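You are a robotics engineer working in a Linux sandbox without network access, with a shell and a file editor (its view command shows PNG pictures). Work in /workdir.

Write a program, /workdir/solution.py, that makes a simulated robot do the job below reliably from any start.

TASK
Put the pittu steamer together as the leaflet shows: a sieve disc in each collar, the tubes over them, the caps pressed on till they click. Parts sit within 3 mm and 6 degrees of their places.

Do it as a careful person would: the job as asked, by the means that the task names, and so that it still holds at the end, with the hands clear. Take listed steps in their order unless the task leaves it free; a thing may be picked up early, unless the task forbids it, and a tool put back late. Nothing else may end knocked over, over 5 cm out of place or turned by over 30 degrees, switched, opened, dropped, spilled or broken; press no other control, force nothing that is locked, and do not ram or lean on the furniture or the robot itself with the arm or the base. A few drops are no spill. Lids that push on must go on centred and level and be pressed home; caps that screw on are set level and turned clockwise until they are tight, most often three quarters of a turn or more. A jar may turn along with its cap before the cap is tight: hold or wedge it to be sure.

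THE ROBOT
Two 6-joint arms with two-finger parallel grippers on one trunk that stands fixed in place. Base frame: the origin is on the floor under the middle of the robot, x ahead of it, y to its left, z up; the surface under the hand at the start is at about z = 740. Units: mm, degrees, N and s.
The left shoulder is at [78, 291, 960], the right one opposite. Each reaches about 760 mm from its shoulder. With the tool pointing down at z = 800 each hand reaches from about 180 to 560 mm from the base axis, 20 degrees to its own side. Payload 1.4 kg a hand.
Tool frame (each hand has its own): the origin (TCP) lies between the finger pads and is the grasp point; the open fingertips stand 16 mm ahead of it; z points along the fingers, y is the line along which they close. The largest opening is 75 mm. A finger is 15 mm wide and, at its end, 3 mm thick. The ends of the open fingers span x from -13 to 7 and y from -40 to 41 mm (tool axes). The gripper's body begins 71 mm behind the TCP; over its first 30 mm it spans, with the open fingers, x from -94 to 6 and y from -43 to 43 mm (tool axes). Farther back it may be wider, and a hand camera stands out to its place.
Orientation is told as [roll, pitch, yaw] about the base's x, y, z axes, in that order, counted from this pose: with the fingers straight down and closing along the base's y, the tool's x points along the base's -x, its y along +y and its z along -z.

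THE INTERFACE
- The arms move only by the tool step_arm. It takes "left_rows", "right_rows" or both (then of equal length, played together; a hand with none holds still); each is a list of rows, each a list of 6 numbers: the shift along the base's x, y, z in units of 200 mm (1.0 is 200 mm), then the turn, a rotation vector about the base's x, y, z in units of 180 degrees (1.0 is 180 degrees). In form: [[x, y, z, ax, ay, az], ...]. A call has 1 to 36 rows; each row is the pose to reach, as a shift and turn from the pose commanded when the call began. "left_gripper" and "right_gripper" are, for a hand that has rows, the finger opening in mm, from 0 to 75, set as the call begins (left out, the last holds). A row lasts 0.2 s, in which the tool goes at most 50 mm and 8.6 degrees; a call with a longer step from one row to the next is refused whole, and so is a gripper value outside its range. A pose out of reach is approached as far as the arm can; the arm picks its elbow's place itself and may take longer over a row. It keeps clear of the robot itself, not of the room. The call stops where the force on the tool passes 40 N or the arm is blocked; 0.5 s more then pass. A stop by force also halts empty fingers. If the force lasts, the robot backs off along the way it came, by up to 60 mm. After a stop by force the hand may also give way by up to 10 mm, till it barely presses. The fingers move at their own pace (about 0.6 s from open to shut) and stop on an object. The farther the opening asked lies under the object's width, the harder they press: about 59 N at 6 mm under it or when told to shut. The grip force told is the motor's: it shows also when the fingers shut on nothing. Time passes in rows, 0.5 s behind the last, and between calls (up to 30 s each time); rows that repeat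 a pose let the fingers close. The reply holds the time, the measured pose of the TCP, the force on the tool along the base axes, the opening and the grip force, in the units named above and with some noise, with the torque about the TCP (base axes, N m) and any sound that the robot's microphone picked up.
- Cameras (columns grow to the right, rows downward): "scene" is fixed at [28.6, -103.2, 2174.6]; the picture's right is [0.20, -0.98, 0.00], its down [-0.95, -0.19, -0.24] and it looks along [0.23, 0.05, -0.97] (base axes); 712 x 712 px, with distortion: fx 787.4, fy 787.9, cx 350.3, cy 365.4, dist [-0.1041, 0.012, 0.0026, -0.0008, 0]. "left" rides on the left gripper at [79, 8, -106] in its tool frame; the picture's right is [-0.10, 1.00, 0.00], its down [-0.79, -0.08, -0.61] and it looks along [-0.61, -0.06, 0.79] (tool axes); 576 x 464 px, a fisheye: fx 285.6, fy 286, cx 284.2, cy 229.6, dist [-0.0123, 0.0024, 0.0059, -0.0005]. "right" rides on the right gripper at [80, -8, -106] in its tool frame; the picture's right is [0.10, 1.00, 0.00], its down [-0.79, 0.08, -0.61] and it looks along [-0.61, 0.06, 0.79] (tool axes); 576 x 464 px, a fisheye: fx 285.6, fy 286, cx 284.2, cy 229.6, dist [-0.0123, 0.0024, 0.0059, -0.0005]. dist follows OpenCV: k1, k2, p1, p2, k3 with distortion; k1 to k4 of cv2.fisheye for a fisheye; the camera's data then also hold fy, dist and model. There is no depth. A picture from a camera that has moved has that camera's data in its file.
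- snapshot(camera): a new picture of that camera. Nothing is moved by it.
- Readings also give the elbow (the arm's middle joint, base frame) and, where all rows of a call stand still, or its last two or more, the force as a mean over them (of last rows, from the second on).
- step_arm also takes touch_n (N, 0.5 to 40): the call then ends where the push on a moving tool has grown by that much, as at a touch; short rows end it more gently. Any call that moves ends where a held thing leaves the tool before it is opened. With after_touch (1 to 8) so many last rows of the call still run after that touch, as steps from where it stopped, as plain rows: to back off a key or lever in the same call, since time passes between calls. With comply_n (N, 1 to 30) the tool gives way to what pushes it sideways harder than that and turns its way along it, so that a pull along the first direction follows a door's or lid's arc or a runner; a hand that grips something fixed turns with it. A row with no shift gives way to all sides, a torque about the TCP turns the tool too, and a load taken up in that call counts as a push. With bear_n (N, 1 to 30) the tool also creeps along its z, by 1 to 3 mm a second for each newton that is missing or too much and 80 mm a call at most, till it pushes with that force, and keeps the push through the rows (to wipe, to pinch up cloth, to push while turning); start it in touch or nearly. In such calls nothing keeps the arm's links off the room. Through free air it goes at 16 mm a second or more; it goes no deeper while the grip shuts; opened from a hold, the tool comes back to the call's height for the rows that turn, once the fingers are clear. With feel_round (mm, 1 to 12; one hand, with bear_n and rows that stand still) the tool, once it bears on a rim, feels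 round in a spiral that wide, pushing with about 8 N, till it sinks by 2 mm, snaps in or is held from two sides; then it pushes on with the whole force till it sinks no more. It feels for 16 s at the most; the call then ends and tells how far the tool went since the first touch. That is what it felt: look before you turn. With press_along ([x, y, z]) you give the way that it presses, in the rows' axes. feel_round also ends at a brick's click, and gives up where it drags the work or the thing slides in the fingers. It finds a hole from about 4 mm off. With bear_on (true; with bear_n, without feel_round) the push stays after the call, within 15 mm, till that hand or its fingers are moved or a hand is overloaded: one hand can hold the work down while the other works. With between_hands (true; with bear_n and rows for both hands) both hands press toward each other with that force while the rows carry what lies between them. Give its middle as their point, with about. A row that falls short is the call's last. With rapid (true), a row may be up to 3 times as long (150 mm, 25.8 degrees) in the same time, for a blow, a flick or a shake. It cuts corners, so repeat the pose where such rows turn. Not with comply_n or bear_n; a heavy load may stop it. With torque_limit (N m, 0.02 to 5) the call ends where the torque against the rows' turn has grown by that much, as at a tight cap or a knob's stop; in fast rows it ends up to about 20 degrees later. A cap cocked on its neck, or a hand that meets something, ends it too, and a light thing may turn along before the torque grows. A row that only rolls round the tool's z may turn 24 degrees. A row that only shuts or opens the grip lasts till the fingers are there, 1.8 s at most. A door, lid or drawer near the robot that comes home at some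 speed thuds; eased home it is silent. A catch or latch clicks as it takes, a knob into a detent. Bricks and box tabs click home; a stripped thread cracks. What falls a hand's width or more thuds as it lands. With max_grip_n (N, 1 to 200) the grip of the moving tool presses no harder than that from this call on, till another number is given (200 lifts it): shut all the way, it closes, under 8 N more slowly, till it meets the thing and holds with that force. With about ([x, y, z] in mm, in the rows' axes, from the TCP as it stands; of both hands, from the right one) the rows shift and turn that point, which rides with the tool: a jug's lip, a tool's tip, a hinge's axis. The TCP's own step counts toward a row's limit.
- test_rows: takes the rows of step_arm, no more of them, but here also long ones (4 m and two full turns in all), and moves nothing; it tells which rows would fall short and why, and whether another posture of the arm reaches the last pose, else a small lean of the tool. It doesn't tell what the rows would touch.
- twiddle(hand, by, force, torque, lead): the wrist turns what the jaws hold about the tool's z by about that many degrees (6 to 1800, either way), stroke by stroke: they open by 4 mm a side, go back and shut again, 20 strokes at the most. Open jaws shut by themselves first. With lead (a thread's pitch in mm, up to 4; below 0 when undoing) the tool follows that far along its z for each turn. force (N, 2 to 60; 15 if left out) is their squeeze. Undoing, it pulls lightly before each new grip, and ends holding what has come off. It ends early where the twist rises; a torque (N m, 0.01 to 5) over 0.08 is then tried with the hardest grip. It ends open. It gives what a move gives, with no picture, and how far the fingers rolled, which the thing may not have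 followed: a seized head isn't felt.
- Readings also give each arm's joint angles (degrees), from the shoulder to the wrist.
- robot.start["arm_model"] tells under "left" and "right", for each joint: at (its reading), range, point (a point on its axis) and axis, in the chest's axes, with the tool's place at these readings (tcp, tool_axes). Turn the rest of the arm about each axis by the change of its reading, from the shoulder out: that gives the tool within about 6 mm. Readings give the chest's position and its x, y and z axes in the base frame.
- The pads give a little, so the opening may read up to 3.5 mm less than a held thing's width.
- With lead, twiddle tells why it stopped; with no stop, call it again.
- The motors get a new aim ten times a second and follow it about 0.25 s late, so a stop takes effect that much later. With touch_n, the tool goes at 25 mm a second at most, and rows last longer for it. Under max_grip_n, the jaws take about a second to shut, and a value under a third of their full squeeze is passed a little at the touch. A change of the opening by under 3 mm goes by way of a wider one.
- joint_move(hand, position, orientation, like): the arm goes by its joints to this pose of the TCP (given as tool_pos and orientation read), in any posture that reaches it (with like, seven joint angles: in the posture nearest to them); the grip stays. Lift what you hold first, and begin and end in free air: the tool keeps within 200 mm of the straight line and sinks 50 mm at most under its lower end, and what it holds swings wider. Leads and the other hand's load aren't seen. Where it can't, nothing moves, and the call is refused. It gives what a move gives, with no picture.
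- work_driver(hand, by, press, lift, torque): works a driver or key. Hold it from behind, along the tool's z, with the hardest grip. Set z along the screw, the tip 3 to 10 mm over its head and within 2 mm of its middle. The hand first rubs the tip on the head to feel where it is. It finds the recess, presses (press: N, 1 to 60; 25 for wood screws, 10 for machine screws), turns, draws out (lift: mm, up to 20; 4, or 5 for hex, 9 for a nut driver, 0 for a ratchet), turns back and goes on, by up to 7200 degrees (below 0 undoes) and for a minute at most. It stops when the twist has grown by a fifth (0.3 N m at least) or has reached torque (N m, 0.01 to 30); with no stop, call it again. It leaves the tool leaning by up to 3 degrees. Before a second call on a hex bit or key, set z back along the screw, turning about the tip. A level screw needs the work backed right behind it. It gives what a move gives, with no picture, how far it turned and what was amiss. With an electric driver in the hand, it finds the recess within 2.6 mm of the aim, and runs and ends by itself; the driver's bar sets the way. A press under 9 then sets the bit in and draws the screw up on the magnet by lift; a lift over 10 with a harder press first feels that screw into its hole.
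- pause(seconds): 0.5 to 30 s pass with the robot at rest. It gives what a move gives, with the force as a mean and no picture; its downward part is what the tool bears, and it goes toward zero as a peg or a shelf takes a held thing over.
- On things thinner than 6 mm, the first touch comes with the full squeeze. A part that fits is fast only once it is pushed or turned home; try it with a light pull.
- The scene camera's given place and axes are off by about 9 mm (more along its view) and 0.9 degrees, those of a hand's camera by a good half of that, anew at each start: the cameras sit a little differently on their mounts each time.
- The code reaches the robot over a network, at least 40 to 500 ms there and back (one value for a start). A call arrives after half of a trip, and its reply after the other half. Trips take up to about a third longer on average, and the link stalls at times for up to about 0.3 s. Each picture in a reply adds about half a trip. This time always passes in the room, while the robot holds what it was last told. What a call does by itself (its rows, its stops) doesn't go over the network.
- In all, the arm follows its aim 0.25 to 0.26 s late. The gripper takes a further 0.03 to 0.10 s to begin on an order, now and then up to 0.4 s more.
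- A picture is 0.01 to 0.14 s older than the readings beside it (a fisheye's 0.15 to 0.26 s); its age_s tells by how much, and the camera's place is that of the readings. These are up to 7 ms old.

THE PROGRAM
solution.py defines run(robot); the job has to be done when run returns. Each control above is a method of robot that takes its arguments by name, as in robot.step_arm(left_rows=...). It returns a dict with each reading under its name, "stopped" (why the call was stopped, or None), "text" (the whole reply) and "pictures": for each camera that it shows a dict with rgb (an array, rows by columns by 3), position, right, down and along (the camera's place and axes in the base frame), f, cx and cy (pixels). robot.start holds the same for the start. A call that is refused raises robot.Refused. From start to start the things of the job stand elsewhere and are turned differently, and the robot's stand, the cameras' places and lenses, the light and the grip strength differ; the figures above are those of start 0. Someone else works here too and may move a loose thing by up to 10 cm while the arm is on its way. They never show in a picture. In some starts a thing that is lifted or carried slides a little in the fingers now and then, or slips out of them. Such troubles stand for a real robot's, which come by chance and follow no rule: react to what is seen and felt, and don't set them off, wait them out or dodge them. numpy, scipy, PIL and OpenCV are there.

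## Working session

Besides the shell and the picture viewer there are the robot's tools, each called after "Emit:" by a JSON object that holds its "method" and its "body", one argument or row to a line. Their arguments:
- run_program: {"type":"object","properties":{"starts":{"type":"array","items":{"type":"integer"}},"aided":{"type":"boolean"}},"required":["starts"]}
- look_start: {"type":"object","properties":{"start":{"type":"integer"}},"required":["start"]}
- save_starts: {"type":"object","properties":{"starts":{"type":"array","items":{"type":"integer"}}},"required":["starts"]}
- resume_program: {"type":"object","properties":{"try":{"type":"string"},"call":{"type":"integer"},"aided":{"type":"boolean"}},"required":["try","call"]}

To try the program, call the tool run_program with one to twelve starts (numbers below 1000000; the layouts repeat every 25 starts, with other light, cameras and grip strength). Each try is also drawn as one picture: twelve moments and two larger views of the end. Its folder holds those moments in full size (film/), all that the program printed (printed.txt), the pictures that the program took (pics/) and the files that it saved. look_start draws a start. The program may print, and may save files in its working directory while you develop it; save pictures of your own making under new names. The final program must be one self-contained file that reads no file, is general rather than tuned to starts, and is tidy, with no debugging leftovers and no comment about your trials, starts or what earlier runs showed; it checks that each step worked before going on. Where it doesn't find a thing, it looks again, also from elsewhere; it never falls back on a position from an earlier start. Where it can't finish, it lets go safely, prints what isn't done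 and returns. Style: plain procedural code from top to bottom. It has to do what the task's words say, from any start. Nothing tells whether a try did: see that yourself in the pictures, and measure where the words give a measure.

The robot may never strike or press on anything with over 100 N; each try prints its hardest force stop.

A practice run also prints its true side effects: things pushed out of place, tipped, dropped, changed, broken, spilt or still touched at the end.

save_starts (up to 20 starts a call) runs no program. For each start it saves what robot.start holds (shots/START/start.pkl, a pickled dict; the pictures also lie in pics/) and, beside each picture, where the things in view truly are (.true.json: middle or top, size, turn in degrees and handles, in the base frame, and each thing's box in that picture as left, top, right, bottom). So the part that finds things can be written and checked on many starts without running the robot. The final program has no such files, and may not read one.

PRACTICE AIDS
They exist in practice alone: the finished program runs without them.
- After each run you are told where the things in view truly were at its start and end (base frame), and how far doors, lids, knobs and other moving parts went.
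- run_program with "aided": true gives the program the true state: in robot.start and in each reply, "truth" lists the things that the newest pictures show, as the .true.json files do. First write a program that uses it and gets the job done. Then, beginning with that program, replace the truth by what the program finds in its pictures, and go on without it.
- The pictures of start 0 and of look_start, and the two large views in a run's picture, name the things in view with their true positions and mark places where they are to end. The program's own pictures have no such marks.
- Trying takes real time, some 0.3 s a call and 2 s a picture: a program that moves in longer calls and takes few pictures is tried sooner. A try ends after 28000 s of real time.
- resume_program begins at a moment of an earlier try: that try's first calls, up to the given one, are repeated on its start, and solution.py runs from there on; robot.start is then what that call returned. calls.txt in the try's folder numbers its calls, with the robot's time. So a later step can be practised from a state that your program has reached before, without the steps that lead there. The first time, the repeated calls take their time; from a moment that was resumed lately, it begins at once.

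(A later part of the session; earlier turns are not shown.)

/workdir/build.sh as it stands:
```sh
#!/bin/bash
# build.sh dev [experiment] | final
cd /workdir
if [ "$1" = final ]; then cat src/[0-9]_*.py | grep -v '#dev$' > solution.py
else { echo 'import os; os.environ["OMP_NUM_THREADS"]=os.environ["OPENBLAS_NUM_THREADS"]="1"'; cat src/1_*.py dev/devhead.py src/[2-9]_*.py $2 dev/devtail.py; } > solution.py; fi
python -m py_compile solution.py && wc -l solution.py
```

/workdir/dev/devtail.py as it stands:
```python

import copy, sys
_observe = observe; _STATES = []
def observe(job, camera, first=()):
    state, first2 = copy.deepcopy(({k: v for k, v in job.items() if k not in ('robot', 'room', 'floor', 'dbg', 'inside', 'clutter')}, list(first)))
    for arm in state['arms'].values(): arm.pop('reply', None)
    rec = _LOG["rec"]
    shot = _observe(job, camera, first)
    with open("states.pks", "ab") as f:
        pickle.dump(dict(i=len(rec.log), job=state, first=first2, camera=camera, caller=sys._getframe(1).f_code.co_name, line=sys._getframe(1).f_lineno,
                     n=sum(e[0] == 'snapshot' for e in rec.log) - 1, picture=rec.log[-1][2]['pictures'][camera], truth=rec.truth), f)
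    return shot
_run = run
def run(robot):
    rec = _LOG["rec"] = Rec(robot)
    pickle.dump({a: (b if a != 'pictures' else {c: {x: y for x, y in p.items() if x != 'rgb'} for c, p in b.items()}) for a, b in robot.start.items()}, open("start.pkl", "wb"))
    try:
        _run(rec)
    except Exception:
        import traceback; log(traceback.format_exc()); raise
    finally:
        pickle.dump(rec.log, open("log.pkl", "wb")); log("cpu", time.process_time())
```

```bash
cd /workdir; diff <(cat src_v3/*) <(cat src/*) | head -300; cat dev/t16.py; cat dev/st.py; cat dev/lib.py
```

```text
72a73,82
> def untwisted(pose):
>     """The pose without its turn about its own axis, and the heading toward which that axis leans."""
>     heading = np.degrees(np.arctan2(pose[1, 2], pose[0, 2]))
>     return shift(*pose[:3, 3]) @ turn(2, heading) @ turn(1, tilt_of(pose)) @ turn(2, -heading), heading
> 
> 
> def yaw_of(pose):
>     return np.degrees(np.arctan2(pose[1, 0], pose[0, 0]))
> 
> 
150,152c160,161
<     shape = SHAPES[arm["held"]["kind"]]
<     middle = carry(frames[-1] @ arm["held"]["pose"], UP * shape["height"] / 2)
<     return torques(arm["hand"], frames, middle, shape["weight"])
---
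>     kind = arm["held"]["kind"]
>     return torques(arm["hand"], frames, middle_of(kind, frames[-1] @ arm["held"]["pose"]), SHAPES[kind]["weight"])
223,224c232,233
< # wall: the (radius, z) line that blocks the view. tints: (radius, z, -1 for grey or +1 for redder than the wood).
< # solids: (radius, z from, z to).
---
> # under: rings that count only from low down. wall: the (radius, z) line that blocks the view.
> # tints: (radius, z, -1 for grey or +1 for redder than the wood). solids: (radius, z from, z to).
249c258
<                 sides=[(9.6, 22, 28, DARK, 3), (28.7, 2, 10, EDGE, 2)],
---
>                 sides=[(9.6, 22, 28, DARK, 3), (28.7, 2, 10, EDGE, 2)], under=[(28.8, 0.0, EDGE, 30, 180)],
296c305
<         for radius, z, look, count, arc in shape["rings"]:
---
>         for radius, z, look, count, arc in shape["rings"] + shape.get("under", []) * int(near[2] < 0.3 * span):
314a324,340
> def placed(marks, pose):
>     return np.c_[carry(pose, marks[:, :3]), marks[:, 3:6] @ pose[:3, :3].T, marks[:, 6:]]
> 
> 
> def skin(kind):
>     """Points on the outside of a part, in its frame."""
>     solids = SHAPES[kind]["solids"]
>     floor = disc_grid(solids[0][0] - 5, 25)
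>     rings = [circle(np.linspace(0, 2 * np.pi, int(radius / 4) + 4, endpoint=False)) * radius + UP * z
>              for radius, low, high in solids for z in np.linspace(low, high, int((high - low) / 30) + 2)]
>     return np.vstack(rings + [np.c_[floor, np.zeros(len(floor))]])
> 
> 
> def middle_of(kind, pose):
>     return carry(pose, UP * SHAPES[kind]["height"] / 2)
> 
> 
425,426c451
<     marks = outline(kind, carry(inv(pose), eye))
<     marks[:, :3], marks[:, 3:6] = carry(pose, marks[:, :3]), marks[:, 3:6] @ pose[:3, :3].T
---
>     marks = placed(outline(kind, carry(inv(pose), eye)), pose)
444a470,476
> def match_steps(shot, marks, origin, steps, blur):
>     """The match for each of many steps about origin, with the picture's cues blurred by so many pixels."""
>     few, swings = marks[::1 + len(marks) // 70], Rotation.from_rotvec(steps[:, 3:], degrees=True).as_matrix()
>     points = (few[:, :3] - origin) @ swings.transpose(0, 2, 1) + (origin + steps[:, :3])[:, None]
>     return match(shot, few, points, cv2.GaussianBlur(shot["cues"], (0, 0), blur) if blur > 0.8 else shot["cues"])
> 
> 
487,492c519,520
<         steps = step + np.vstack([np.zeros(6), random.normal(size=(int(min(150 + 4 * reach**2, 3000)), 6)) @ root.T * width])
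<         few, here = marks[::1 + len(marks) // 70], nudge(pose, step)[:3, 3]
<         swings = Rotation.from_rotvec(steps[:, 3:] - step[3:], degrees=True).as_matrix()
<         points = (few[:, :3] - here) @ swings.transpose(0, 2, 1) + (pose[:3, 3] + steps[:, :3])[:, None]
<         cues = cv2.GaussianBlur(shot["cues"], (0, 0), min(reach / 10, 2.5)) if reach > 8 else shot["cues"]
<         step = steps[match(shot, few, points, cues).argmax()]
---
>         steps = np.vstack([np.zeros(6), random.normal(size=(int(min(150 + 4 * reach**2, 3000)), 6)) @ root.T * width])
>         step = step + steps[match_steps(shot, marks, pose[:3, 3] + step[:3], steps, min(reach / 10, 2.5)).argmax()]
622,627c650
<     eye = carry(inv(tool), shot["pose"][:3, 3])
< 
<     def marks_at(pose):
<         marks = finger_outline(arm["opening"], eye)
<         return np.c_[carry(pose, marks[:, :3]), marks[:, 3:6] @ pose[:3, :3].T, marks[:, 6:]]
< 
---
>     marks = finger_outline(arm["opening"], carry(inv(tool), shot["pose"][:3, 3]))
630c653
<     step, info, quality = fit_pose(shot, marks_at, tool, spread, job["random"])
---
>     step, info, quality = fit_pose(shot, lambda at: placed(marks, at), tool, spread, job["random"])
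646a670,672
>     if astray(part):
>         swing = lever(middle_of(part["kind"], part["pose"]), part["pose"][:3, 3])
>         return swing @ np.diag([1.0, 1.0, 0.8 * little, 1.2 * little, 1.2 * little, 1.5]) ** 2 @ swing.T * amount**2
681c707,708
<     sieve = kind == "disc" and norm(origin - eye) < 250 and fit_sieve(shot, nudge(pose, step))
---
>     face_shows = norm(origin - eye) < min(250, 5 * carry(inv(pose), eye)[2])
>     sieve = kind == "disc" and face_shows and fit_sieve(shot, nudge(pose, step))
717c744
<         (carry(at, UP * SHAPES[name]["height"] / 2), np.hypot(SHAPES[name]["radius"], SHAPES[name]["height"] / 2))
---
>         (middle_of(name, at), np.hypot(SHAPES[name]["radius"], SHAPES[name]["height"] / 2))
735,736c762,766
< def score_map(shot, kind, blockers, level=TABLE):
<     """For each cell of the table, how well the part would match there and how much the picture counts."""
---
> def score_map(shot, kind, blockers, rest, region):
>     """For each cell of the region, how well the part would match there and how much the picture counts.
> 
>     rest is the part's pose where it lies over the origin.
>     """
742,743c772,774
<             feet = np.c_[places[tile].reshape(-1, 2), np.full(TILE * TILE, level)]
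<             middle = feet.mean(0)
---
>             cells = np.c_[places[tile].reshape(-1, 2), np.zeros(TILE * TILE)]
>             pose, offsets = shift(*cells.mean(0)) @ rest, cells - cells.mean(0)
>             middle = middle_of(kind, pose)
745c776
<             if size < 7 or not sample(shot["mask"], pixels(shot, feet[::5] + UP * SHAPES[kind]["height"] / 2)).any():
---
>             if size < 7 or not region[tile].any() or not sample(shot["mask"], pixels(shot, middle + offsets[::5])).any():
747c778
<             marks = outline(kind, eye - middle)
---
>             marks = outline(kind, carry(inv(pose), eye))
750,751c781,782
<             marks = marks[::1 + len(marks) // 60]
<             points = feet[:, None] + marks[:, :3]
---
>             marks = placed(marks[::1 + len(marks) // 60], pose)
>             points = offsets[:, None] + marks[:, :3]
754,758c785,788
<             for other, pose in blockers:
<                 if may_hide(eye, shift(*middle), "pot", pose, other):
<                     free &= ~hides(other, carry(inv(pose), few), carry(inv(pose), eye))
<             share = free.reshape(len(feet), -1).mean(1)
<             marks[:, :3] += middle
---
>             for other, at in blockers:
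>                 if may_hide(eye, pose, "pot", at, other):
>                     free &= ~hides(other, carry(inv(at), few), carry(inv(at), eye))
>             share = free.reshape(len(cells), -1).mean(1)
761c791
<     return scores, counts
---
>     return scores, counts * region
781,782c811,812
< def standing(shot, kind, foot, heading=0.0):
<     """The pose of a part that stands at foot, the lid turned from heading as it matches best, and its score."""
---
> def best_turn(shot, kind, pose):
>     """The pose, a lid's turned about its axis as it matches best, and its score."""
785,786c815,816
<         pose = shift(*foot) @ turn(2, heading + yaw)
<         marks = marks_of(shot, kind, pose)[0]
---
>         turned = pose @ turn(2, float(yaw))
>         marks = marks_of(shot, kind, turned)[0]
788c818
<         options.append((pose, match(shot, marks, trials, shot["cues"]).max() if len(marks) >= 14 else 0.0))
---
>         options.append((turned, match(shot, marks, trials, shot["cues"]).max() if len(marks) >= 14 else 0.0))
791a822,837
> def polish(shots, kind, pose, blockers, random):
>     """The pose near this one that matches all the pictures best, and its score."""
>     for width in (4.0, 3.0, 2.0, 1.2, 0.7):
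>         steps = np.vstack([np.zeros(6), random.normal(size=(400, 6)) * (1, 1, 1, 1.5, 1.5, 1.5) * width])
>         middle, total, weights = middle_of(kind, pose), np.zeros(len(steps)), 0.5
>         for shot in shots:
>             marks, share = marks_of(shot, kind, pose, blockers)
>             per_mm = shot["lens"]["f"] / norm(middle - shot["pose"][:3, 3])
>             weight = np.clip(2 * share - 0.6, 0, 1) * min(per_mm, 1) ** 2 * 2
>             if len(marks) >= 14:
>                 total += weight * match_steps(shot, marks, middle, steps, 0.7 * per_mm * width)
>                 weights += weight
>         pose = shift(*middle) @ nudge(np.eye(4), steps[total.argmax()]) @ shift(*-middle) @ pose
>     return pose, total.max() / weights
> 
> 
809a856,860
> def astray(part):
>     """Whether the part has fallen over or lies on another."""
>     return part["seat"] is None and part["arm"] is None and part["pose"][2, 3] > TABLE + 12
> 
> 
853,854c904,905
<     parts = [dict(kind=kind, slot=66 + 6 * i, size=6, pose=None, arm=None, seat=None, done=False, moves=0, failed=[])
<              for i, kind in enumerate(kinds)]
---
>     parts = [dict(kind=kind, slot=66 + 6 * i, size=6, pose=None, arm=None, seat=None, done=False,
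>                   moves=0, hunts=0, failed=[]) for i, kind in enumerate(kinds)]
1001,1009d1051
< def skin(kind):
<     """Points on the outside of a part, in its frame."""
<     solids = SHAPES[kind]["solids"]
<     floor = disc_grid(solids[0][0] - 5, 25)
<     rings = [circle(np.linspace(0, 2 * np.pi, int(radius / 4) + 4, endpoint=False)) * radius + UP * z
<              for radius, low, high in solids for z in np.linspace(low, high, int((high - low) / 30) + 2)]
<     return np.vstack(rings + [np.c_[floor, np.zeros(len(floor))]])
< 
< 
1210c1252,1254
<     return norm(places - part_pose(part)[:2, 3], axis=-1) - SHAPES[part["kind"]]["radius"] - radius
---
>     shape, pose = SHAPES[part["kind"]], part_pose(part)
>     reach = np.hypot(shape["radius"], shape["height"] / 2 * norm(pose[:2, 2]))
>     return norm(places - middle_of(part["kind"], pose)[:2], axis=-1) - reach - radius
1286a1331,1337
> FALLS = {  # how a fallen part may lie: the height of what bears it, and its tilt
>     "pot": ((0, 12), (0, 24)),
>     "lid": ((0, 14), (0, 28), (0, 42), (0, 56), (80, 0), (66, 12)),
>     "disc": ((0, 128), (84, 0), (86, 22), (97, 0)),
>     "cap": ((0, 141), (84, 20), (99, 0), (205, 0), (190, 25)),
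>     "tube": ((0, 90), (84, 0), (99, 0), (99, 90)),
> }
1360,1364c1411,1413
<     """Searches the whole picture for the parts that are missing."""
<     for kind in SURE:
<         if not missing(job, kind):
<             continue
<         scores, counts = score_map(shot, kind, blockers_of(job, None))
---
>     """Searches the whole picture for the missing parts, standing on the table."""
>     for kind in (kind for kind in SURE if missing(job, kind)):
>         radius, vacant = SHAPES[kind]["radius"], np.ones(AREA_CELLS, bool)
1366,1369c1415,1418
<             apart = SHAPES[other["kind"]]["radius"] + SHAPES[kind]["radius"] - 12
<             scores[norm(cell_places() - part_pose(other)[:2, 3], axis=2) < apart] = 0
<         peaks = best_cells(scores * (counts > 0.3), len(missing(job, kind)) + 4, 1.6 * SHAPES[kind]["radius"])
<         candidates = [standing(shot, kind, (*place, TABLE)) for place, score in peaks
---
>             vacant &= gap_beside(other, cell_places(), radius) > -12
>         scores, counts = score_map(shot, kind, blockers_of(job, None), shift(0, 0, TABLE), vacant)
>         peaks = best_cells(scores * (counts > 0.3), len(missing(job, kind)) + 4, 1.6 * radius)
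>         candidates = [best_turn(shot, kind, shift(*place, TABLE)) for place, score in peaks
1380a1430,1462
> def resting(kind, support, tilt):
>     """The pose of a part that lies over the origin at this tilt, its lowest point at the height of support."""
>     pose = turn(1, float(tilt)) @ shift(0, 0, -SHAPES[kind]["height"] / 2)
>     return shift(0, 0, support - carry(pose, skin(kind))[:, 2].min()) @ pose
> 
> 
> def hunt(job, shots, part):
>     """Searches several pictures together for a missing part that has fallen over or lies on the steamer."""
>     kind, blockers, candidates = part["kind"], blockers_of(job, None), []
>     shots = [dict(shot, sharp=shot["cues"], cues=cv2.GaussianBlur(shot["cues"], (0, 0), 1.2)) for shot in shots]
>     on_pot = sum((gap_beside(pot, cell_places(), 0) < 5 for pot in known(job, "pot")), np.zeros(AREA_CELLS)) > 0
>     for support, tilt in FALLS[kind]:
>         region = on_pot if support else (job["floor"] > -20) & ~on_pot
>         for heading in range(0, 360, 360 if tilt == 0 else 45 if tilt < 30 else 15):
>             rest = turn(2, float(heading)) @ resting(kind, TABLE + support, tilt)
>             maps = np.array([score_map(shot, kind, blockers, rest, region) for shot in shots])
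>             scores = maps.prod(1).sum(0) / (maps[:, 1].sum(0) + 0.7)
>             candidates += [(shift(*place, 0) @ rest, score) for place, score in best_cells(scores, 4, 30)]
>     candidates = [(pose, score) for pose, score in candidates if all(
>         norm(middle_of(kind, pose) - middle_of(other, at)) > SHAPES[kind]["radius"] * (other not in ("pot", "lid"))
>         for other, at in blockers)]
>     shots = [dict(shot, cues=shot["sharp"]) for shot in shots]
>     fits = [polish(shots, kind, best_turn(shots[0], kind, pose)[0], blockers, job["random"])
>             for pose, score in sorted(candidates, key=lambda candidate: -candidate[1])[:16] if score > 0]
>     job["fits"] = candidates, fits  #dev
>     pose, score = max([(None, 0.0), *fits], key=lambda fit: fit[1])
>     part["hunts"] += 1
>     log("hunted", kind, score, pose is not None and (middle_of(kind, pose), tilt_of(pose)))  #dev
>     if score > 0.3:
>         part.update(pose=pose, trust=2)
>         forget(job, part, slack_of(part, 2.0))
> 
> 
1400c1482
<     middle = carry(part["pose"], UP * SHAPES[part["kind"]]["height"] / 2)
---
>     middle = middle_of(part["kind"], part["pose"])
1699,1702c1781,1784
<     scores, counts = score_map(shot, "lid", [], old[2, 3])
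<     place = best_cells(scores * (counts > 0.3) * (gap_beside(lid, cell_places(), 0) < 60), 1, 0)[0][0]
<     heading = np.degrees(np.arctan2(old[1, 0], old[0, 0]))
<     pose, score = standing(shot, "lid", (*place, old[2, 3]), heading)
---
>     rest = shift(-old[0, 3], -old[1, 3], 0) @ old
>     scores, counts = score_map(shot, "lid", [], rest, gap_beside(lid, cell_places(), 0) < 60)
>     place = best_cells(scores * (counts > 0.3), 1, 0)[0][0]
>     pose, score = best_turn(shot, "lid", shift(*place, 0) @ rest)
from lib import *
import lib
def log(*a,**k): pass
lib.log=log
def world(s):
    class R: pass
    r=R(); r.start=start_of(s); job=begin(r); P=cell_places(); clutter=np.zeros(AREA_CELLS,bool); xs=[]
    for t in things_of(s):
        if t['name'] in KIND:
            p=[p for p in job['parts'] if p['kind']==KIND[t['name']] and p['pose'] is None]
            if p: p[0].update(pose=shift(*t['centre'][:2],TABLE)@turn(2,t['yaw']+90.),trust=2); xs.append(t['centre'][0]-t['size'][0]/2)
    pot=known(job,'pot')[0]['pose'][:2,3]
    far=max([p['pose'][0,3]+SHAPES[p['kind']]['radius'] for p in known(job) if abs(p["pose"][1,3]-pot[1])<200+SHAPES[p["kind"]]["radius"]])
    clutter|=(P[...,0]>far+35)&(abs(P[...,1]-pot[1])<200); clutter|=(P[...,1]<-590)|(P[...,1]>560)
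    job['room']=ndimage.distance_transform_edt(~clutter)*CELL; job['floor']=np.minimum(job['room'],P[...,0]-(min(xs)-15))
    for arm in job['arms'].values(): arm['read']=REST.copy()
    return job
def sim(s):
    job=world(s); out=[f"{s}: pot {known(job,'pot')[0]['pose'][:2,3].round()} n={len(known(job))}"]; t=time.time()
    for n in range(25):
        kind=next((k for k in STEPS if loose(job,k)),None)
        if kind is None: break
        p=plan_next(job,kind)
        if p['cost']==np.inf: out.append('STUCK '+kind+str([(q['pose'][:2,3].round(),[(w['arm']['hand'][0],w['lean'],round(w['cost'],0) if w['cost']<1e9 else None) for w in ways_to_grip(job,q)[:4]]) for q in loose(job,kind)])); break
        part=p['part']; place=seat_place(p['seat'])
        q=joints_for(p['arm'],tool_at(p['hold'],place,p['yaw']))
        out.append(f"{part['kind']}{'' if p['seat'][0] is not None else '>%d,%d'%tuple(place[:2])} {p['arm']['hand'][0]}{p['lean']} {p['cost']-p['strain']:.0f}+{p['strain']:.0f}"+(f" J{q[2]:.0f}" if q[2]<60 else ''))
        part['pose']=tool_at(p['hold'],place,p['yaw'])@inv(p['grasp'])
        part['seat']=p['seat'] if p['seat'][0] is not None else None; part['moves']+=1; part['done']=part['seat'] is not None
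    print(' | '.join(out),f'{time.time()-t:.0f}s',flush=True)
if __name__=='__main__':
    from multiprocessing import Pool
    Pool(2).map(sim,[int(a) for a in sys.argv[1:]] or range(25),1)
import lib
from lib import *
from PIL import Image
VERB=[0]; np.set_printoptions(precision=2,suppress=True,linewidth=220)
def log(*a,level=1):
    if level<=VERB[0]: print(*a)
lib.log=log; lib.report=lambda *a: None
def states_of(run):
    d=f'/workdir/runs/{run}'
    if os.path.exists(d+'/states.pks'):
        files=sorted([f for f in glob.glob(d+'/pics/*.png') if not os.path.basename(f).startswith('000')],key=lambda f:int(os.path.basename(f).split('_')[0]))
        maps=dict(np.load(d+'/maps.npz'))
        with open(d+'/states.pks','rb') as f:
            while True:
                try: s=pickle.load(f)
                except EOFError: return
                s['run']=run; s['file']=files[s['n']]; s['job'].update(maps); yield s
    for s in pickle.load(open(f'/workdir/runs/{run}/states.pkl','rb')):
        s['run']=run; yield s
def shot_of(s):
    rgb=np.array(Image.open(s['file']).convert('RGB'))
    shot=prepare(s['job'],s['camera'],dict(s['picture'],rgb=rgb)); shot['rgb']=rgb
    return shot
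def rectified(shot,pose,z,half=28,res=0.2):
    line=np.arange(-half,half,res); X,Y=np.meshgrid(line,line[::-1])
    eye=carry(inv(pose),shot['pose'][:3,3]); T=pose@turn(2,np.degrees(np.arctan2(eye[1],eye[0]))+90)
    im=sample(shot['rgb'].astype(np.float32),pixels(shot,carry(T,np.dstack([X,Y,X*0+z]).reshape(-1,3)).reshape(*X.shape,3)),cv2.INTER_CUBIC)
    return np.clip(im[:,:,::-1]*240/np.percentile(im,99),0,255).astype(np.uint8)
def mosaic(ims,nc,name):
    h=max(i.shape[0] for i in ims); w=max(i.shape[1] for i in ims); nr=(len(ims)+nc-1)//nc
    M=np.zeros((nr*h,nc*w,3),np.uint8)
    for k,i in enumerate(ims): M[k//nc*h:k//nc*h+i.shape[0],k%nc*w:k%nc*w+i.shape[1]]=i
    cv2.imwrite(name,M)
import pickle,types,time,sys,json,glob,os
os.environ['OMP_NUM_THREADS']='1'; os.environ['OPENBLAS_NUM_THREADS']='1'
for _f in sorted(glob.glob('/workdir/src/[0-9]_*.py')): exec(compile(open(_f).read(),_f,'exec'))
np.set_printoptions(precision=2,suppress=True,linewidth=200); cv2.setNumThreads(1)
from vis0 import show,tile,load
KIND={'steamer pot':'pot','three-collar lid':'lid','sieve disc':'disc','steaming tube':'tube','tube cap':'cap'}
def start_of(s): return pickle.load(open(f'/workdir/shots/{s}/start.pkl','rb'))
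def things_of(s):
    out={}
    for k in (s%25,s%25+25):
        for f in glob.glob(f'/workdir/shots/{k}/pics/*.true.json'):
            for t in json.load(open(f))['things']: out[(t['name'],*t['centre'])]=t
        if k==s%25 and s<25: break
    return list(out.values())
```

```bash
cd /workdir; sed -i "s/job\['floor'\]=np.minimum(job\['room'\],P\[...,0\]-(min(xs)-15))/job['inside']=P[...,0]-(min(xs)-15); job['floor']=np.minimum(job['room'],job['inside'])/" dev/t16.py; cd dev && timeout 300 python t16.py 0 1; cd ..; ./build.sh dev; cp solution.py versions/v018.py
```

```text
1: pot [533. -38.] n=11 | pot>414,-54 r26 2+5 | lid l18 2+2 | disc l18 10+2 | disc l26 8+4 J60 | disc r18 12+1 | tube r18 6+2 | tube r18 12+14 | tube r39 17+9 | cap r26 2+2 | cap r26 2+2 | cap r18 1+1 12s
0: pot [484.  94.] n=11 | pot>446,10 l18 1+15 | lid l26 4+4 | disc l18 7+1 | disc r26 10+2 | disc l18 32+1 | tube r39 16+6 | tube r26 11+9 | tube r26 28+12 | cap r26 11+2 | cap r39 6+7 | cap l39 14+6 15s
1946 solution.py
```

Emit:
{"method": "run_program", "body": {
  "starts": [202,210,211,219,221,224,201,203,205,208,213,217],
  "aided": true
}}

```text
start 202: the program ran to its end; ended at 837 s after 303 calls; force stops 0; side effects: none; picture: runs/018_start202/film.png
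truly, at the start (base frame, mm): steamer pot middle [543.0, 6.0, 781.0], turned -80.0 degrees; three-collar lid middle [521.0, 387.0, 753.0], turned -6.0 degrees; sieve disc middle [376.0, 355.0, 751.0], turned 170.0 degrees; steaming tube middle [570.0, -198.0, 802.0], turned -41.0 degrees; sieve disc middle [358.0, 463.0, 751.0], turned -177.0 degrees; steaming tube middle [527.0, -304.0, 802.0], turned 63.0 degrees; sieve disc middle [600.0, 164.0, 751.0], turned 99.0 degrees; steaming tube middle [739.0, -294.0, 802.0], turned -38.0 degrees; tube cap middle [322.0, 92.0, 755.0], turned 38.0 degrees; tube cap middle [446.0, -155.0, 755.0], turned -7.0 degrees; tube cap middle [316.0, -205.0, 755.0], turned 153.0 degrees; stove wick middle [360.0, -574.0, 774.0], turned -90.0 degrees; stove wick middle [400.0, -574.0, 774.0], turned -90.0 degrees; wide pierced sleeve middle [495.0, -495.0, 778.0], turned -90.0 degrees; stove wick middle [360.0, -610.0, 774.0], turned -90.0 degrees; stove wick middle [400.0, -610.0, 774.0], turned -90.0 degrees
truly, at the end (base frame, mm): steamer pot middle [397.0, -28.0, 781.0], turned -57.0 degrees; three-collar lid middle [397.0, -29.0, 827.0], turned -44.0 degrees; steaming tube middle [411.0, -79.0, 887.0], turned 20.0 degrees; steaming tube middle [433.0, 8.0, 887.0], turned 103.0 degrees; steaming tube middle [347.0, -17.0, 887.0], turned 6.0 degrees; tube cap middle [433.0, 8.0, 953.0], turned 58.0 degrees; tube cap middle [347.0, -17.0, 953.0], turned -48.0 degrees; tube cap middle [411.0, -79.0, 953.0], turned 165.0 degrees; stove wick middle [360.0, -574.0, 774.0], turned -90.0 degrees; stove wick middle [400.0, -574.0, 774.0], turned -90.0 degrees; wide pierced sleeve middle [495.0, -495.0, 778.0], turned -90.0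 degrees; stove wick middle [360.0, -610.0, 774.0], turned -90.0 degrees; stove wick middle [400.0, -610.0, 774.0], turned -90.0 degrees; wick block middle [380.0, -610.0, 753.0], turned -90.0 degrees; stove wick middle [360.0, -646.0, 774.0], turned -90.0 degrees; stove wick middle [400.0, -646.0, 774.0], turned -90.0 degrees
The steamer is put together.

start 210: the program ran to its end; ended at 791 s after 300 calls; force stops 0; side effects: none; picture: runs/018_start210/film.png
truly, at the start (base frame, mm): steamer pot middle [558.0, 19.0, 781.0], turned -86.0 degrees; three-collar lid middle [529.0, 258.0, 753.0], turned -174.0 degrees; sieve disc middle [376.0, 99.0, 751.0], turned -55.0 degrees; steaming tube middle [605.0, -351.0, 802.0], turned -128.0 degrees; sieve disc middle [371.0, 188.0, 751.0], turned 83.0 degrees; steaming tube middle [610.0, -132.0, 802.0], turned 100.0 degrees; sieve disc middle [381.0, 5.0, 751.0], turned -5.0 degrees; steaming tube middle [440.0, -275.0, 802.0], turned 113.0 degrees; tube cap middle [373.0, -103.0, 755.0], turned -110.0 degrees; tube cap middle [482.0, -173.0, 755.0], turned -99.0 degrees; tube cap middle [359.0, -419.0, 755.0], turned 8.0 degrees; stove wick middle [360.0, -624.0, 774.0], turned -90.0 degrees; stove wick middle [400.0, -624.0, 774.0], turned -90.0 degrees; stove wick middle [360.0, -660.0, 774.0], turned -90.0 degrees; stove wick middle [400.0, -660.0, 774.0], turned -90.0 degrees; wide pierced sleeve middle [495.0, -545.0, 778.0], turned -90.0 degrees
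truly, at the end (base frame, mm): steamer pot middle [471.0, -3.0, 781.0], turned -75.0 degrees; three-collar lid middle [472.0, -3.0, 827.0], turned 144.0 degrees; sieve disc middle [450.0, 44.0, 846.0], turned -45.0 degrees; steaming tube middle [523.0, -9.0, 887.0], turned -93.0 degrees; sieve disc middle [524.0, -9.0, 846.0], turned 57.0 degrees; steaming tube middle [440.0, -45.0, 887.0], turned 137.0 degrees; sieve disc middle [441.0, -45.0, 846.0], turned -5.0 degrees; steaming tube middle [450.0, 45.0, 887.0], turned 150.0 degrees; tube cap middle [523.0, -9.0, 953.0], turned -109.0 degrees; tube cap middle [450.0, 45.0, 953.0], turned -74.0 degrees; tube cap middle [440.0, -45.0, 953.0], turned 57.0 degrees; stove wick middle [360.0, -624.0, 774.0], turned -90.0 degrees; wide pierced sleeve middle [495.0, -545.0, 778.0], turned -90.0 degrees; stove wick middle [400.0, -624.0, 774.0], turned -90.0 degrees; stove wick middle [360.0, -660.0, 774.0], turned -90.0 degrees
The steamer is put together.

start 211: the program ran to its end; ended at 816 s after 303 calls; force stops 0; side effects: none; picture: runs/018_start211/film.png
truly, at the start (base frame, mm): steamer pot middle [552.0, 18.0, 781.0], turned 92.0 degrees; three-collar lid middle [565.0, 246.0, 753.0], turned 94.0 degrees; sieve disc middle [360.0, 187.0, 751.0], turned 103.0 degrees; steaming tube middle [370.0, 93.0, 802.0], turned -108.0 degrees; sieve disc middle [384.0, 322.0, 751.0], turned -65.0 degrees; steaming tube middle [497.0, -210.0, 802.0], turned -35.0 degrees; sieve disc middle [428.0, 392.0, 751.0], turned 154.0 degrees; steaming tube middle [373.0, 2.0, 802.0], turned 104.0 degrees; tube cap middle [669.0, -133.0, 755.0], turned -97.0 degrees; tube cap middle [707.0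, -235.0, 755.0], turned 167.0 degrees; tube cap middle [384.0, -370.0, 755.0], turned -22.0 degrees
truly, at the end (base frame, mm): steamer pot middle [398.0, -44.0, 781.0], turned 76.0 degrees; three-collar lid middle [399.0, -44.0, 827.0], turned 75.0 degrees; steaming tube middle [349.0, -31.0, 887.0], turned -123.0 degrees; steaming tube middle [436.0, -8.0, 887.0], turned -8.0 degrees; steaming tube middle [412.0, -94.0, 887.0], turned 89.0 degrees; tube cap middle [412.0, -94.0, 953.0], turned -82.0 degrees; tube cap middle [349.0, -31.0, 953.0], turned -156.0 degrees; tube cap middle [436.0, -8.0, 953.0], turned 28.0 degrees; stove wick middle [360.0, -574.0, 774.0], turned -90.0 degrees; stove wick middle [400.0, -574.0, 774.0], turned -90.0 degrees; wide pierced sleeve middle [495.0, -495.0, 778.0], turned -90.0 degrees; stove wick middle [360.0, -610.0, 774.0], turned -90.0 degrees; stove wick middle [400.0, -610.0, 774.0], turned -90.0 degrees; wick block middle [380.0, -610.0, 753.0], turned -90.0 degrees; stove wick middle [360.0, -646.0, 774.0], turned -90.0 degrees; stove wick middle [400.0, -646.0, 774.0], turned -90.0 degrees
The steamer is put together.

start 219: the program ran to its end; ended at 897 s after 371 calls; force stops 0; side effects: none; picture: runs/018_start219/film.png
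truly, at the start (base frame, mm): steamer pot middle [553.0, -152.0, 781.0], turned 168.0 degrees; three-collar lid middle [539.0, 113.0, 753.0], turned -76.0 degrees; sieve disc middle [388.0, 22.0, 751.0], turned 171.0 degrees; steaming tube middle [641.0, -312.0, 802.0], turned -85.0 degrees; sieve disc middle [353.0, -99.0, 751.0], turned -96.0 degrees; steaming tube middle [679.0, -428.0, 802.0], turned 166.0 degrees; sieve disc middle [358.0, 203.0, 751.0], turned 9.0 degrees; steaming tube middle [549.0, -455.0, 802.0], turned -113.0 degrees; tube cap middle [331.0, -217.0, 755.0], turned 108.0 degrees; tube cap middle [486.0, -324.0, 755.0], turned 115.0 degrees; tube cap middle [371.0, -524.0, 755.0], turned 44.0 degrees; stove wick middle [360.0, -774.0, 774.0], turned -90.0 degrees; stove wick middle [400.0, -774.0, 774.0], turned -90.0 degrees; stove wick middle [360.0, -810.0, 774.0], turned -90.0 degrees; wide pierced sleeve middle [495.0, -695.0, 778.0], turned -90.0 degrees; stove wick middle [400.0, -810.0, 774.0], turned -90.0 degrees
truly, at the end (base frame, mm): steamer pot middle [425.0, -105.0, 781.0], turned 180.0 degrees; three-collar lid middle [425.0, -105.0, 827.0], turned -128.0 degrees; sieve disc middle [432.0, -54.0, 846.0], turned -173.0 degrees; steaming tube middle [465.0, -137.0, 887.0], turned 43.0 degrees; sieve disc middle [465.0, -138.0, 846.0], turned -108.0 degrees; steaming tube middle [377.0, -125.0, 887.0], turned -166.0 degrees; sieve disc middle [377.0, -124.0, 846.0], turned -26.0 degrees; steaming tube middle [431.0, -54.0, 887.0], turned -82.0 degrees; tube cap middle [465.0, -137.0, 953.0], turned 73.0 degrees; tube cap middle [377.0, -125.0, 953.0], turned 166.0 degrees; tube cap middle [431.0, -54.0, 953.0], turned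 114.0 degrees
The steamer is put together.

start 221: the program ran to its end; ended at 820 s after 329 calls; force stops 0; side effects: none; picture: runs/018_start221/film.png
truly, at the start (base frame, mm): steamer pot middle [556.0, 62.0, 781.0], turned -91.0 degrees; three-collar lid middle [555.0, 328.0, 753.0], turned -85.0 degrees; sieve disc middle [323.0, 342.0, 751.0], turned 3.0 degrees; steaming tube middle [608.0, -202.0, 802.0], turned 135.0 degrees; sieve disc middle [347.0, -6.0, 751.0], turned 153.0 degrees; steaming tube middle [754.0, -252.0, 802.0], turned -174.0 degrees; sieve disc middle [406.0, 361.0, 751.0], turned 152.0 degrees; steaming tube middle [473.0, -230.0, 802.0], turned 92.0 degrees; tube cap middle [364.0, -168.0, 755.0], turned -41.0 degrees; tube cap middle [369.0, 193.0, 755.0], turned 49.0 degrees; tube cap middle [549.0, -88.0, 755.0], turned 79.0 degrees; stove wick middle [360.0, -574.0, 774.0], turned -90.0 degrees; stove wick middle [400.0, -574.0, 774.0], turned -90.0 degrees; stove wick middle [360.0, -610.0, 774.0], turned -90.0 degrees; wide pierced sleeve middle [495.0, -495.0, 778.0], turned -90.0 degrees; stove wick middle [400.0, -610.0, 774.0], turned -90.0 degrees
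truly, at the end (base frame, mm): steamer pot middle [396.0, 4.0, 781.0], turned -105.0 degrees; three-collar lid middle [397.0, 3.0, 827.0], turned -101.0 degrees; steaming tube middle [380.0, 52.0, 887.0], turned 173.0 degrees; steaming tube middle [363.0, -36.0, 887.0], turned 144.0 degrees; steaming tube middle [448.0, -6.0, 887.0], turned 120.0 degrees; tube cap middle [448.0, -6.0, 953.0], turned -27.0 degrees; tube cap middle [380.0, 52.0, 953.0], turned 30.0 degrees; tube cap middle [363.0, -36.0, 953.0], turned 98.0 degrees; stove wick middle [360.0, -574.0, 774.0], turned -90.0 degrees; stove wick middle [400.0, -574.0, 774.0], turned -90.0 degrees; wide pierced sleeve middle [495.0, -495.0, 778.0], turned -90.0 degrees; stove wick middle [360.0, -610.0, 774.0], turned -90.0 degrees; stove wick middle [400.0, -610.0, 774.0], turned -90.0 degrees; wick block middle [380.0, -610.0, 753.0], turned -90.0 degrees; stove wick middle [360.0, -646.0, 774.0], turned -90.0 degrees; stove wick middle [400.0, -646.0, 774.0], turned -90.0 degrees
The steamer is put together.

start 224: the program ran to its end; ended at 714 s after 238 calls; force stops 0; side effects: none; picture: runs/018_start224/film.png
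truly, at the start (base frame, mm): steamer pot middle [576.0, -57.0, 781.0], turned 179.0 degrees; three-collar lid middle [555.0, 261.0, 753.0], turned -84.0 degrees; sieve disc middle [352.0, 356.0, 751.0], turned 89.0 degrees; steaming tube middle [505.0, -422.0, 802.0], turned 101.0 degrees; sieve disc middle [605.0, 112.0, 751.0], turned 92.0 degrees; steaming tube middle [731.0, -357.0, 802.0], turned 10.0 degrees; sieve disc middle [406.0, -8.0, 751.0], turned 144.0 degrees; steaming tube middle [584.0, -324.0, 802.0], turned 150.0 degrees; tube cap middle [411.0, -334.0, 755.0], turned 170.0 degrees; tube cap middle [498.0, -226.0, 755.0], turned -91.0 degrees; tube cap middle [366.0, -132.0, 755.0], turned 135.0 degrees; stove wick middle [360.0, -624.0, 774.0], turned -90.0 degrees; stove wick middle [400.0, -624.0, 774.0], turned -90.0 degrees; stove wick middle [360.0, -660.0, 774.0], turned -90.0 degrees; stove wick middle [400.0, -660.0, 774.0], turned -90.0 degrees; wide pierced sleeve middle [495.0, -545.0, 778.0], turned -90.0 degrees
truly, at the end (base frame, mm): steamer pot middle [396.0, 5.0, 781.0], turned -146.0 degrees; three-collar lid middle [397.0, 6.0, 827.0], turned -102.0 degrees; sieve disc middle [352.0, 356.0, 751.0], turned 89.0 degrees; steaming tube middle [505.0, -422.0, 802.0], turned 101.0 degrees; sieve disc middle [381.0, 55.0, 846.0], turned 74.0 degrees; steaming tube middle [731.0, -357.0, 802.0], turned 10.0 degrees; sieve disc middle [448.0, -5.0, 846.0], turned 147.0 degrees; steaming tube middle [584.0, -324.0, 802.0], turned 150.0 degrees; tube cap middle [440.0, -337.0, 755.0], turned 170.0 degrees; tube cap middle [498.0, -226.0, 755.0], turned -91.0 degrees; tube cap middle [366.0, -132.0, 755.0], turned 135.0 degrees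; stove wick middle [360.0, -624.0, 774.0], turned -90.0 degrees; wide pierced sleeve middle [495.0, -545.0, 778.0], turned -90.0 degrees; stove wick middle [400.0, -624.0, 774.0], turned -90.0 degrees; stove wick middle [360.0, -660.0, 774.0], turned -90.0 degrees
Not in place: disc, tube, tube, tube, cap, cap, cap

start 201: the program ran to its end; ended at 815 s after 302 calls; force stops 0; side effects: none; picture: runs/018_start201/film.png
truly, at the start (base frame, mm): steamer pot middle [533.0, -38.0, 781.0], turned -91.0 degrees; three-collar lid middle [562.0, 203.0, 753.0], turned -74.0 degrees; sieve disc middle [331.0, 266.0, 751.0], turned 176.0 degrees; steaming tube middle [469.0, -432.0, 802.0], turned -169.0 degrees; sieve disc middle [357.0, 77.0, 751.0], turned -169.0 degrees; steaming tube middle [664.0, -230.0, 802.0], turned -155.0 degrees; sieve disc middle [407.0, 248.0, 751.0], turned -101.0 degrees; steaming tube middle [368.0, -194.0, 802.0], turned 105.0 degrees; tube cap middle [523.0, -188.0, 755.0], turned -102.0 degrees; tube cap middle [558.0, -324.0, 755.0], turned 79.0 degrees; tube cap middle [376.0, -421.0, 755.0], turned -96.0 degrees; stove wick middle [360.0, -674.0, 774.0], turned -90.0 degrees; stove wick middle [400.0, -674.0, 774.0], turned -90.0 degrees; wide pierced sleeve middle [495.0, -595.0, 778.0], turned -90.0 degrees; stove wick middle [360.0, -710.0, 774.0], turned -90.0 degrees; stove wick middle [400.0, -710.0, 774.0], turned -90.0 degrees
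truly, at the end (base frame, mm): steamer pot middle [404.0, -50.0, 781.0], turned -82.0 degrees; three-collar lid middle [405.0, -51.0, 827.0], turned -106.0 degrees; sieve disc middle [392.0, -1.0, 846.0], turned 141.0 degrees; steaming tube middle [454.0, -65.0, 887.0], turned -120.0 degrees; sieve disc middle [455.0, -65.0, 846.0], turned -155.0 degrees; steaming tube middle [368.0, -87.0, 887.0], turned -127.0 degrees; sieve disc middle [367.0, -87.0, 846.0], turned -144.0 degrees; steaming tube middle [391.0, -1.0, 887.0], turned 153.0 degrees; tube cap middle [391.0, -1.0, 953.0], turned -74.0 degrees; tube cap middle [368.0, -87.0, 953.0], turned 117.0 degrees; tube cap middle [454.0, -65.0, 953.0], turned -44.0 degrees; wide pierced sleeve middle [495.0, -595.0, 778.0], turned -90.0 degrees
The steamer is put together.

start 203: the program ran to its end; ended at 1011 s after 339 calls; force stops 0; side effects: none; picture: runs/018_start203/film.png
truly, at the start (base frame, mm): steamer pot middle [504.0, -51.0, 781.0], turned 84.0 degrees; three-collar lid middle [481.0, 331.0, 753.0], turned 95.0 degrees; sieve disc middle [295.0, 159.0, 751.0], turned -50.0 degrees; steaming tube middle [520.0, -250.0, 802.0], turned -14.0 degrees; sieve disc middle [283.0, -9.0, 751.0], turned -178.0 degrees; steaming tube middle [421.0, -310.0, 802.0], turned 1.0 degrees; sieve disc middle [495.0, 169.0, 751.0], turned 121.0 degrees; steaming tube middle [534.0, -366.0, 802.0], turned -111.0 degrees; tube cap middle [335.0, -103.0, 755.0], turned 163.0 degrees; tube cap middle [427.0, -220.0, 755.0], turned -111.0 degrees; tube cap middle [298.0, -298.0, 755.0], turned 26.0 degrees
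truly, at the end (base frame, mm): steamer pot middle [454.0, -33.0, 781.0], turned 90.0 degrees; three-collar lid middle [454.0, -33.0, 827.0], turned 80.0 degrees; sieve disc middle [487.0, 7.0, 846.0], turned -33.0 degrees; steaming tube middle [402.0, -24.0, 887.0], turned 20.0 degrees; sieve disc middle [471.0, -82.0, 846.0], turned 158.0 degrees; steaming tube middle [487.0, 6.0, 887.0], turned 37.0 degrees; sieve disc middle [403.0, -24.0, 846.0], turned 95.0 degrees; steaming tube middle [471.0, -83.0, 887.0], turned -36.0 degrees; tube cap middle [487.0, 6.0, 953.0], turned 163.0 degrees; tube cap middle [471.0, -83.0, 953.0], turned -96.0 degrees; tube cap middle [402.0, -24.0, 953.0], turned 25.0 degrees; wide pierced sleeve middle [445.0, -545.0, 778.0], turned -90.0 degrees; stove wick middle [310.0, -624.0, 774.0], turned -90.0 degrees; stove wick middle [350.0, -624.0, 774.0], turned -90.0 degrees; stove wick middle [310.0, -660.0, 774.0], turned -90.0 degrees; stove wick middle [350.0, -660.0, 774.0], turned -90.0 degrees
The steamer is put together.

start 205: the program ran to its end; ended at 791 s after 298 calls; force stops 0; side effects: none; picture: runs/018_start205/film.png
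truly, at the start (base frame, mm): steamer pot middle [495.0, -76.0, 781.0], turned 101.0 degrees; three-collar lid middle [472.0, 253.0, 753.0], turned -165.0 degrees; sieve disc middle [310.0, -67.0, 751.0], turned 88.0 degrees; steaming tube middle [615.0, -376.0, 802.0], turned -164.0 degrees; sieve disc middle [308.0, 184.0, 751.0], turned -33.0 degrees; steaming tube middle [485.0, -347.0, 802.0], turned 74.0 degrees; sieve disc middle [424.0, 85.0, 751.0], turned -118.0 degrees; steaming tube middle [547.0, -244.0, 802.0], turned -92.0 degrees; tube cap middle [308.0, 61.0, 755.0], turned -45.0 degrees; tube cap middle [340.0, -267.0, 755.0], turned 3.0 degrees; tube cap middle [404.0, -483.0, 755.0], turned -83.0 degrees; stove wick middle [310.0, -674.0, 774.0], turned -90.0 degrees; stove wick middle [350.0, -674.0, 774.0], turned -90.0 degrees; wide pierced sleeve middle [445.0, -595.0, 778.0], turned -90.0 degrees; stove wick middle [310.0, -710.0, 774.0], turned -90.0 degrees; stove wick middle [350.0, -710.0, 774.0], turned -90.0 degrees
truly, at the end (base frame, mm): steamer pot middle [436.0, -51.0, 781.0], turned 109.0 degrees; three-collar lid middle [435.0, -50.0, 827.0], turned 97.0 degrees; sieve disc middle [384.0, -57.0, 846.0], turned 116.0 degrees; steaming tube middle [383.0, -56.0, 887.0], turned -139.0 degrees; sieve disc middle [467.0, -91.0, 846.0], turned -69.0 degrees; steaming tube middle [455.0, -3.0, 887.0], turned 116.0 degrees; sieve disc middle [455.0, -2.0, 846.0], turned -145.0 degrees; steaming tube middle [466.0, -92.0, 887.0], turned -6.0 degrees; tube cap middle [466.0, -92.0, 953.0], turned -73.0 degrees; tube cap middle [383.0, -56.0, 953.0], turned 99.0 degrees; tube cap middle [455.0, -3.0, 953.0], turned -18.0 degrees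; wide pierced sleeve middle [445.0, -595.0, 778.0], turned -90.0 degrees; stove wick middle [310.0, -674.0, 774.0], turned -90.0 degrees
The steamer is put together.

start 208: the program ran to its end; ended at 754 s after 304 calls; force stops 0; side effects: none; picture: runs/018_start208/film.png
truly, at the start (base frame, mm): steamer pot middle [512.0, -10.0, 781.0], turned -102.0 degrees; three-collar lid middle [515.0, 257.0, 753.0], turned -77.0 degrees; sieve disc middle [306.0, 196.0, 751.0], turned -118.0 degrees; steaming tube middle [565.0, -180.0, 802.0], turned -103.0 degrees; sieve disc middle [326.0, 366.0, 751.0], turned 11.0 degrees; steaming tube middle [590.0, -294.0, 802.0], turned -105.0 degrees; sieve disc middle [314.0, 118.0, 751.0], turned 162.0 degrees; steaming tube middle [528.0, -409.0, 802.0], turned 156.0 degrees; tube cap middle [310.0, -242.0, 755.0], turned -9.0 degrees; tube cap middle [342.0, -155.0, 755.0], turned -98.0 degrees; tube cap middle [401.0, -276.0, 755.0], turned -110.0 degrees; stove wick middle [310.0, -624.0, 774.0], turned -90.0 degrees; stove wick middle [350.0, -624.0, 774.0], turned -90.0 degrees; wide pierced sleeve middle [445.0, -545.0, 778.0], turned -90.0 degrees; stove wick middle [310.0, -660.0, 774.0], turned -90.0 degrees; stove wick middle [350.0, -660.0, 774.0], turned -90.0 degrees
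truly, at the end (base frame, mm): steamer pot middle [399.0, -21.0, 781.0], turned -95.0 degrees; three-collar lid middle [399.0, -22.0, 827.0], turned -104.0 degrees; steaming tube middle [363.0, -60.0, 887.0], turned -78.0 degrees; steaming tube middle [384.0, 28.0, 887.0], turned -61.0 degrees; steaming tube middle [449.0, -34.0, 887.0], turned -157.0 degrees; tube cap middle [449.0, -34.0, 953.0], turned 15.0 degrees; tube cap middle [384.0, 28.0, 953.0], turned -120.0 degrees; tube cap middle [363.0, -60.0, 953.0], turned -55.0 degrees; wide pierced sleeve middle [445.0, -545.0, 778.0], turned -90.0 degrees; stove wick middle [310.0, -624.0, 774.0], turned -90.0 degrees; stove wick middle [350.0, -624.0, 774.0], turned -90.0 degrees; stove wick middle [310.0, -660.0, 774.0], turned -90.0 degrees; stove wick middle [350.0, -660.0, 774.0], turned -90.0 degrees; wick block middle [330.0, -660.0, 753.0], turned -90.0 degrees
The steamer is put together.

start 213: the program ran to its end; ended at 685 s after 259 calls; force stops 0; side effects: none; picture: runs/018_start213/film.png
truly, at the start (base frame, mm): steamer pot middle [422.0, -32.0, 781.0], turned 76.0 degrees; three-collar lid middle [566.0, 280.0, 753.0], turned -14.0 degrees; sieve disc middle [629.0, -1.0, 751.0], turned -12.0 degrees; steaming tube middle [505.0, -237.0, 802.0], turned 174.0 degrees; sieve disc middle [406.0, 342.0, 751.0], turned 52.0 degrees; steaming tube middle [617.0, -390.0, 802.0], turned 72.0 degrees; sieve disc middle [377.0, 163.0, 751.0], turned 45.0 degrees; steaming tube middle [402.0, -310.0, 802.0], turned -105.0 degrees; tube cap middle [594.0, -86.0, 755.0], turned 45.0 degrees; tube cap middle [608.0, -288.0, 755.0], turned -158.0 degrees; tube cap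 middle [442.0, -404.0, 755.0], turned -26.0 degrees; stove wick middle [360.0, -674.0, 774.0], turned -90.0 degrees; stove wick middle [400.0, -674.0, 774.0], turned -90.0 degrees; wide pierced sleeve middle [495.0, -595.0, 778.0], turned -90.0 degrees; stove wick middle [360.0, -710.0, 774.0], turned -90.0 degrees; stove wick middle [400.0, -710.0, 774.0], turned -90.0 degrees
truly, at the end (base frame, mm): steamer pot middle [422.0, -32.0, 781.0], turned 76.0 degrees; three-collar lid middle [422.0, -32.0, 827.0], turned -43.0 degrees; sieve disc middle [372.0, -22.0, 846.0], turned -30.0 degrees; steaming tube middle [437.0, -82.0, 887.0], turned -125.0 degrees; sieve disc middle [457.0, 6.0, 846.0], turned -6.0 degrees; steaming tube middle [372.0, -21.0, 887.0], turned 123.0 degrees; sieve disc middle [438.0, -82.0, 846.0], turned 23.0 degrees; steaming tube middle [457.0, 6.0, 887.0], turned -65.0 degrees; tube cap middle [372.0, -21.0, 953.0], turned 45.0 degrees; tube cap middle [437.0, -82.0, 953.0], turned -129.0 degrees; tube cap middle [457.0, 6.0, 953.0], turned 27.0 degrees
The steamer is put together.

start 217: the program ran to its end; ended at 745 s after 299 calls; force stops 0; side effects: none; picture: runs/018_start217/film.png
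truly, at the start (base frame, mm): steamer pot middle [489.0, -82.0, 781.0], turned -96.0 degrees; three-collar lid middle [577.0, 195.0, 753.0], turned -89.0 degrees; sieve disc middle [442.0, 216.0, 751.0], turned 108.0 degrees; steaming tube middle [515.0, -396.0, 802.0], turned -168.0 degrees; sieve disc middle [334.0, 237.0, 751.0], turned -62.0 degrees; steaming tube middle [650.0, -394.0, 802.0], turned -74.0 degrees; sieve disc middle [429.0, 313.0, 751.0], turned -17.0 degrees; steaming tube middle [321.0, -250.0, 802.0], turned 154.0 degrees; tube cap middle [420.0, -305.0, 755.0], turned 85.0 degrees; tube cap middle [527.0, -309.0, 755.0], turned 178.0 degrees; tube cap middle [406.0, -418.0, 755.0], turned -70.0 degrees; stove wick middle [360.0, -724.0, 774.0], turned -90.0 degrees; stove wick middle [400.0, -724.0, 774.0], turned -90.0 degrees; wide pierced sleeve middle [495.0, -645.0, 778.0], turned -90.0 degrees; stove wick middle [360.0, -760.0, 774.0], turned -90.0 degrees; stove wick middle [400.0, -760.0, 774.0], turned -90.0 degrees
truly, at the end (base frame, mm): steamer pot middle [401.0, -74.0, 781.0], turned -88.0 degrees; three-collar lid middle [400.0, -74.0, 827.0], turned -107.0 degrees; sieve disc middle [362.0, -110.0, 846.0], turned 66.0 degrees; steaming tube middle [449.0, -89.0, 887.0], turned -127.0 degrees; steaming tube middle [363.0, -109.0, 887.0], turned -33.0 degrees; steaming tube middle [388.0, -23.0, 887.0], turned 174.0 degrees; tube cap middle [388.0, -23.0, 953.0], turned 126.0 degrees; tube cap middle [363.0, -109.0, 953.0], turned -149.0 degrees; tube cap middle [449.0, -89.0, 953.0], turned -23.0 degrees
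The steamer is put together.
```

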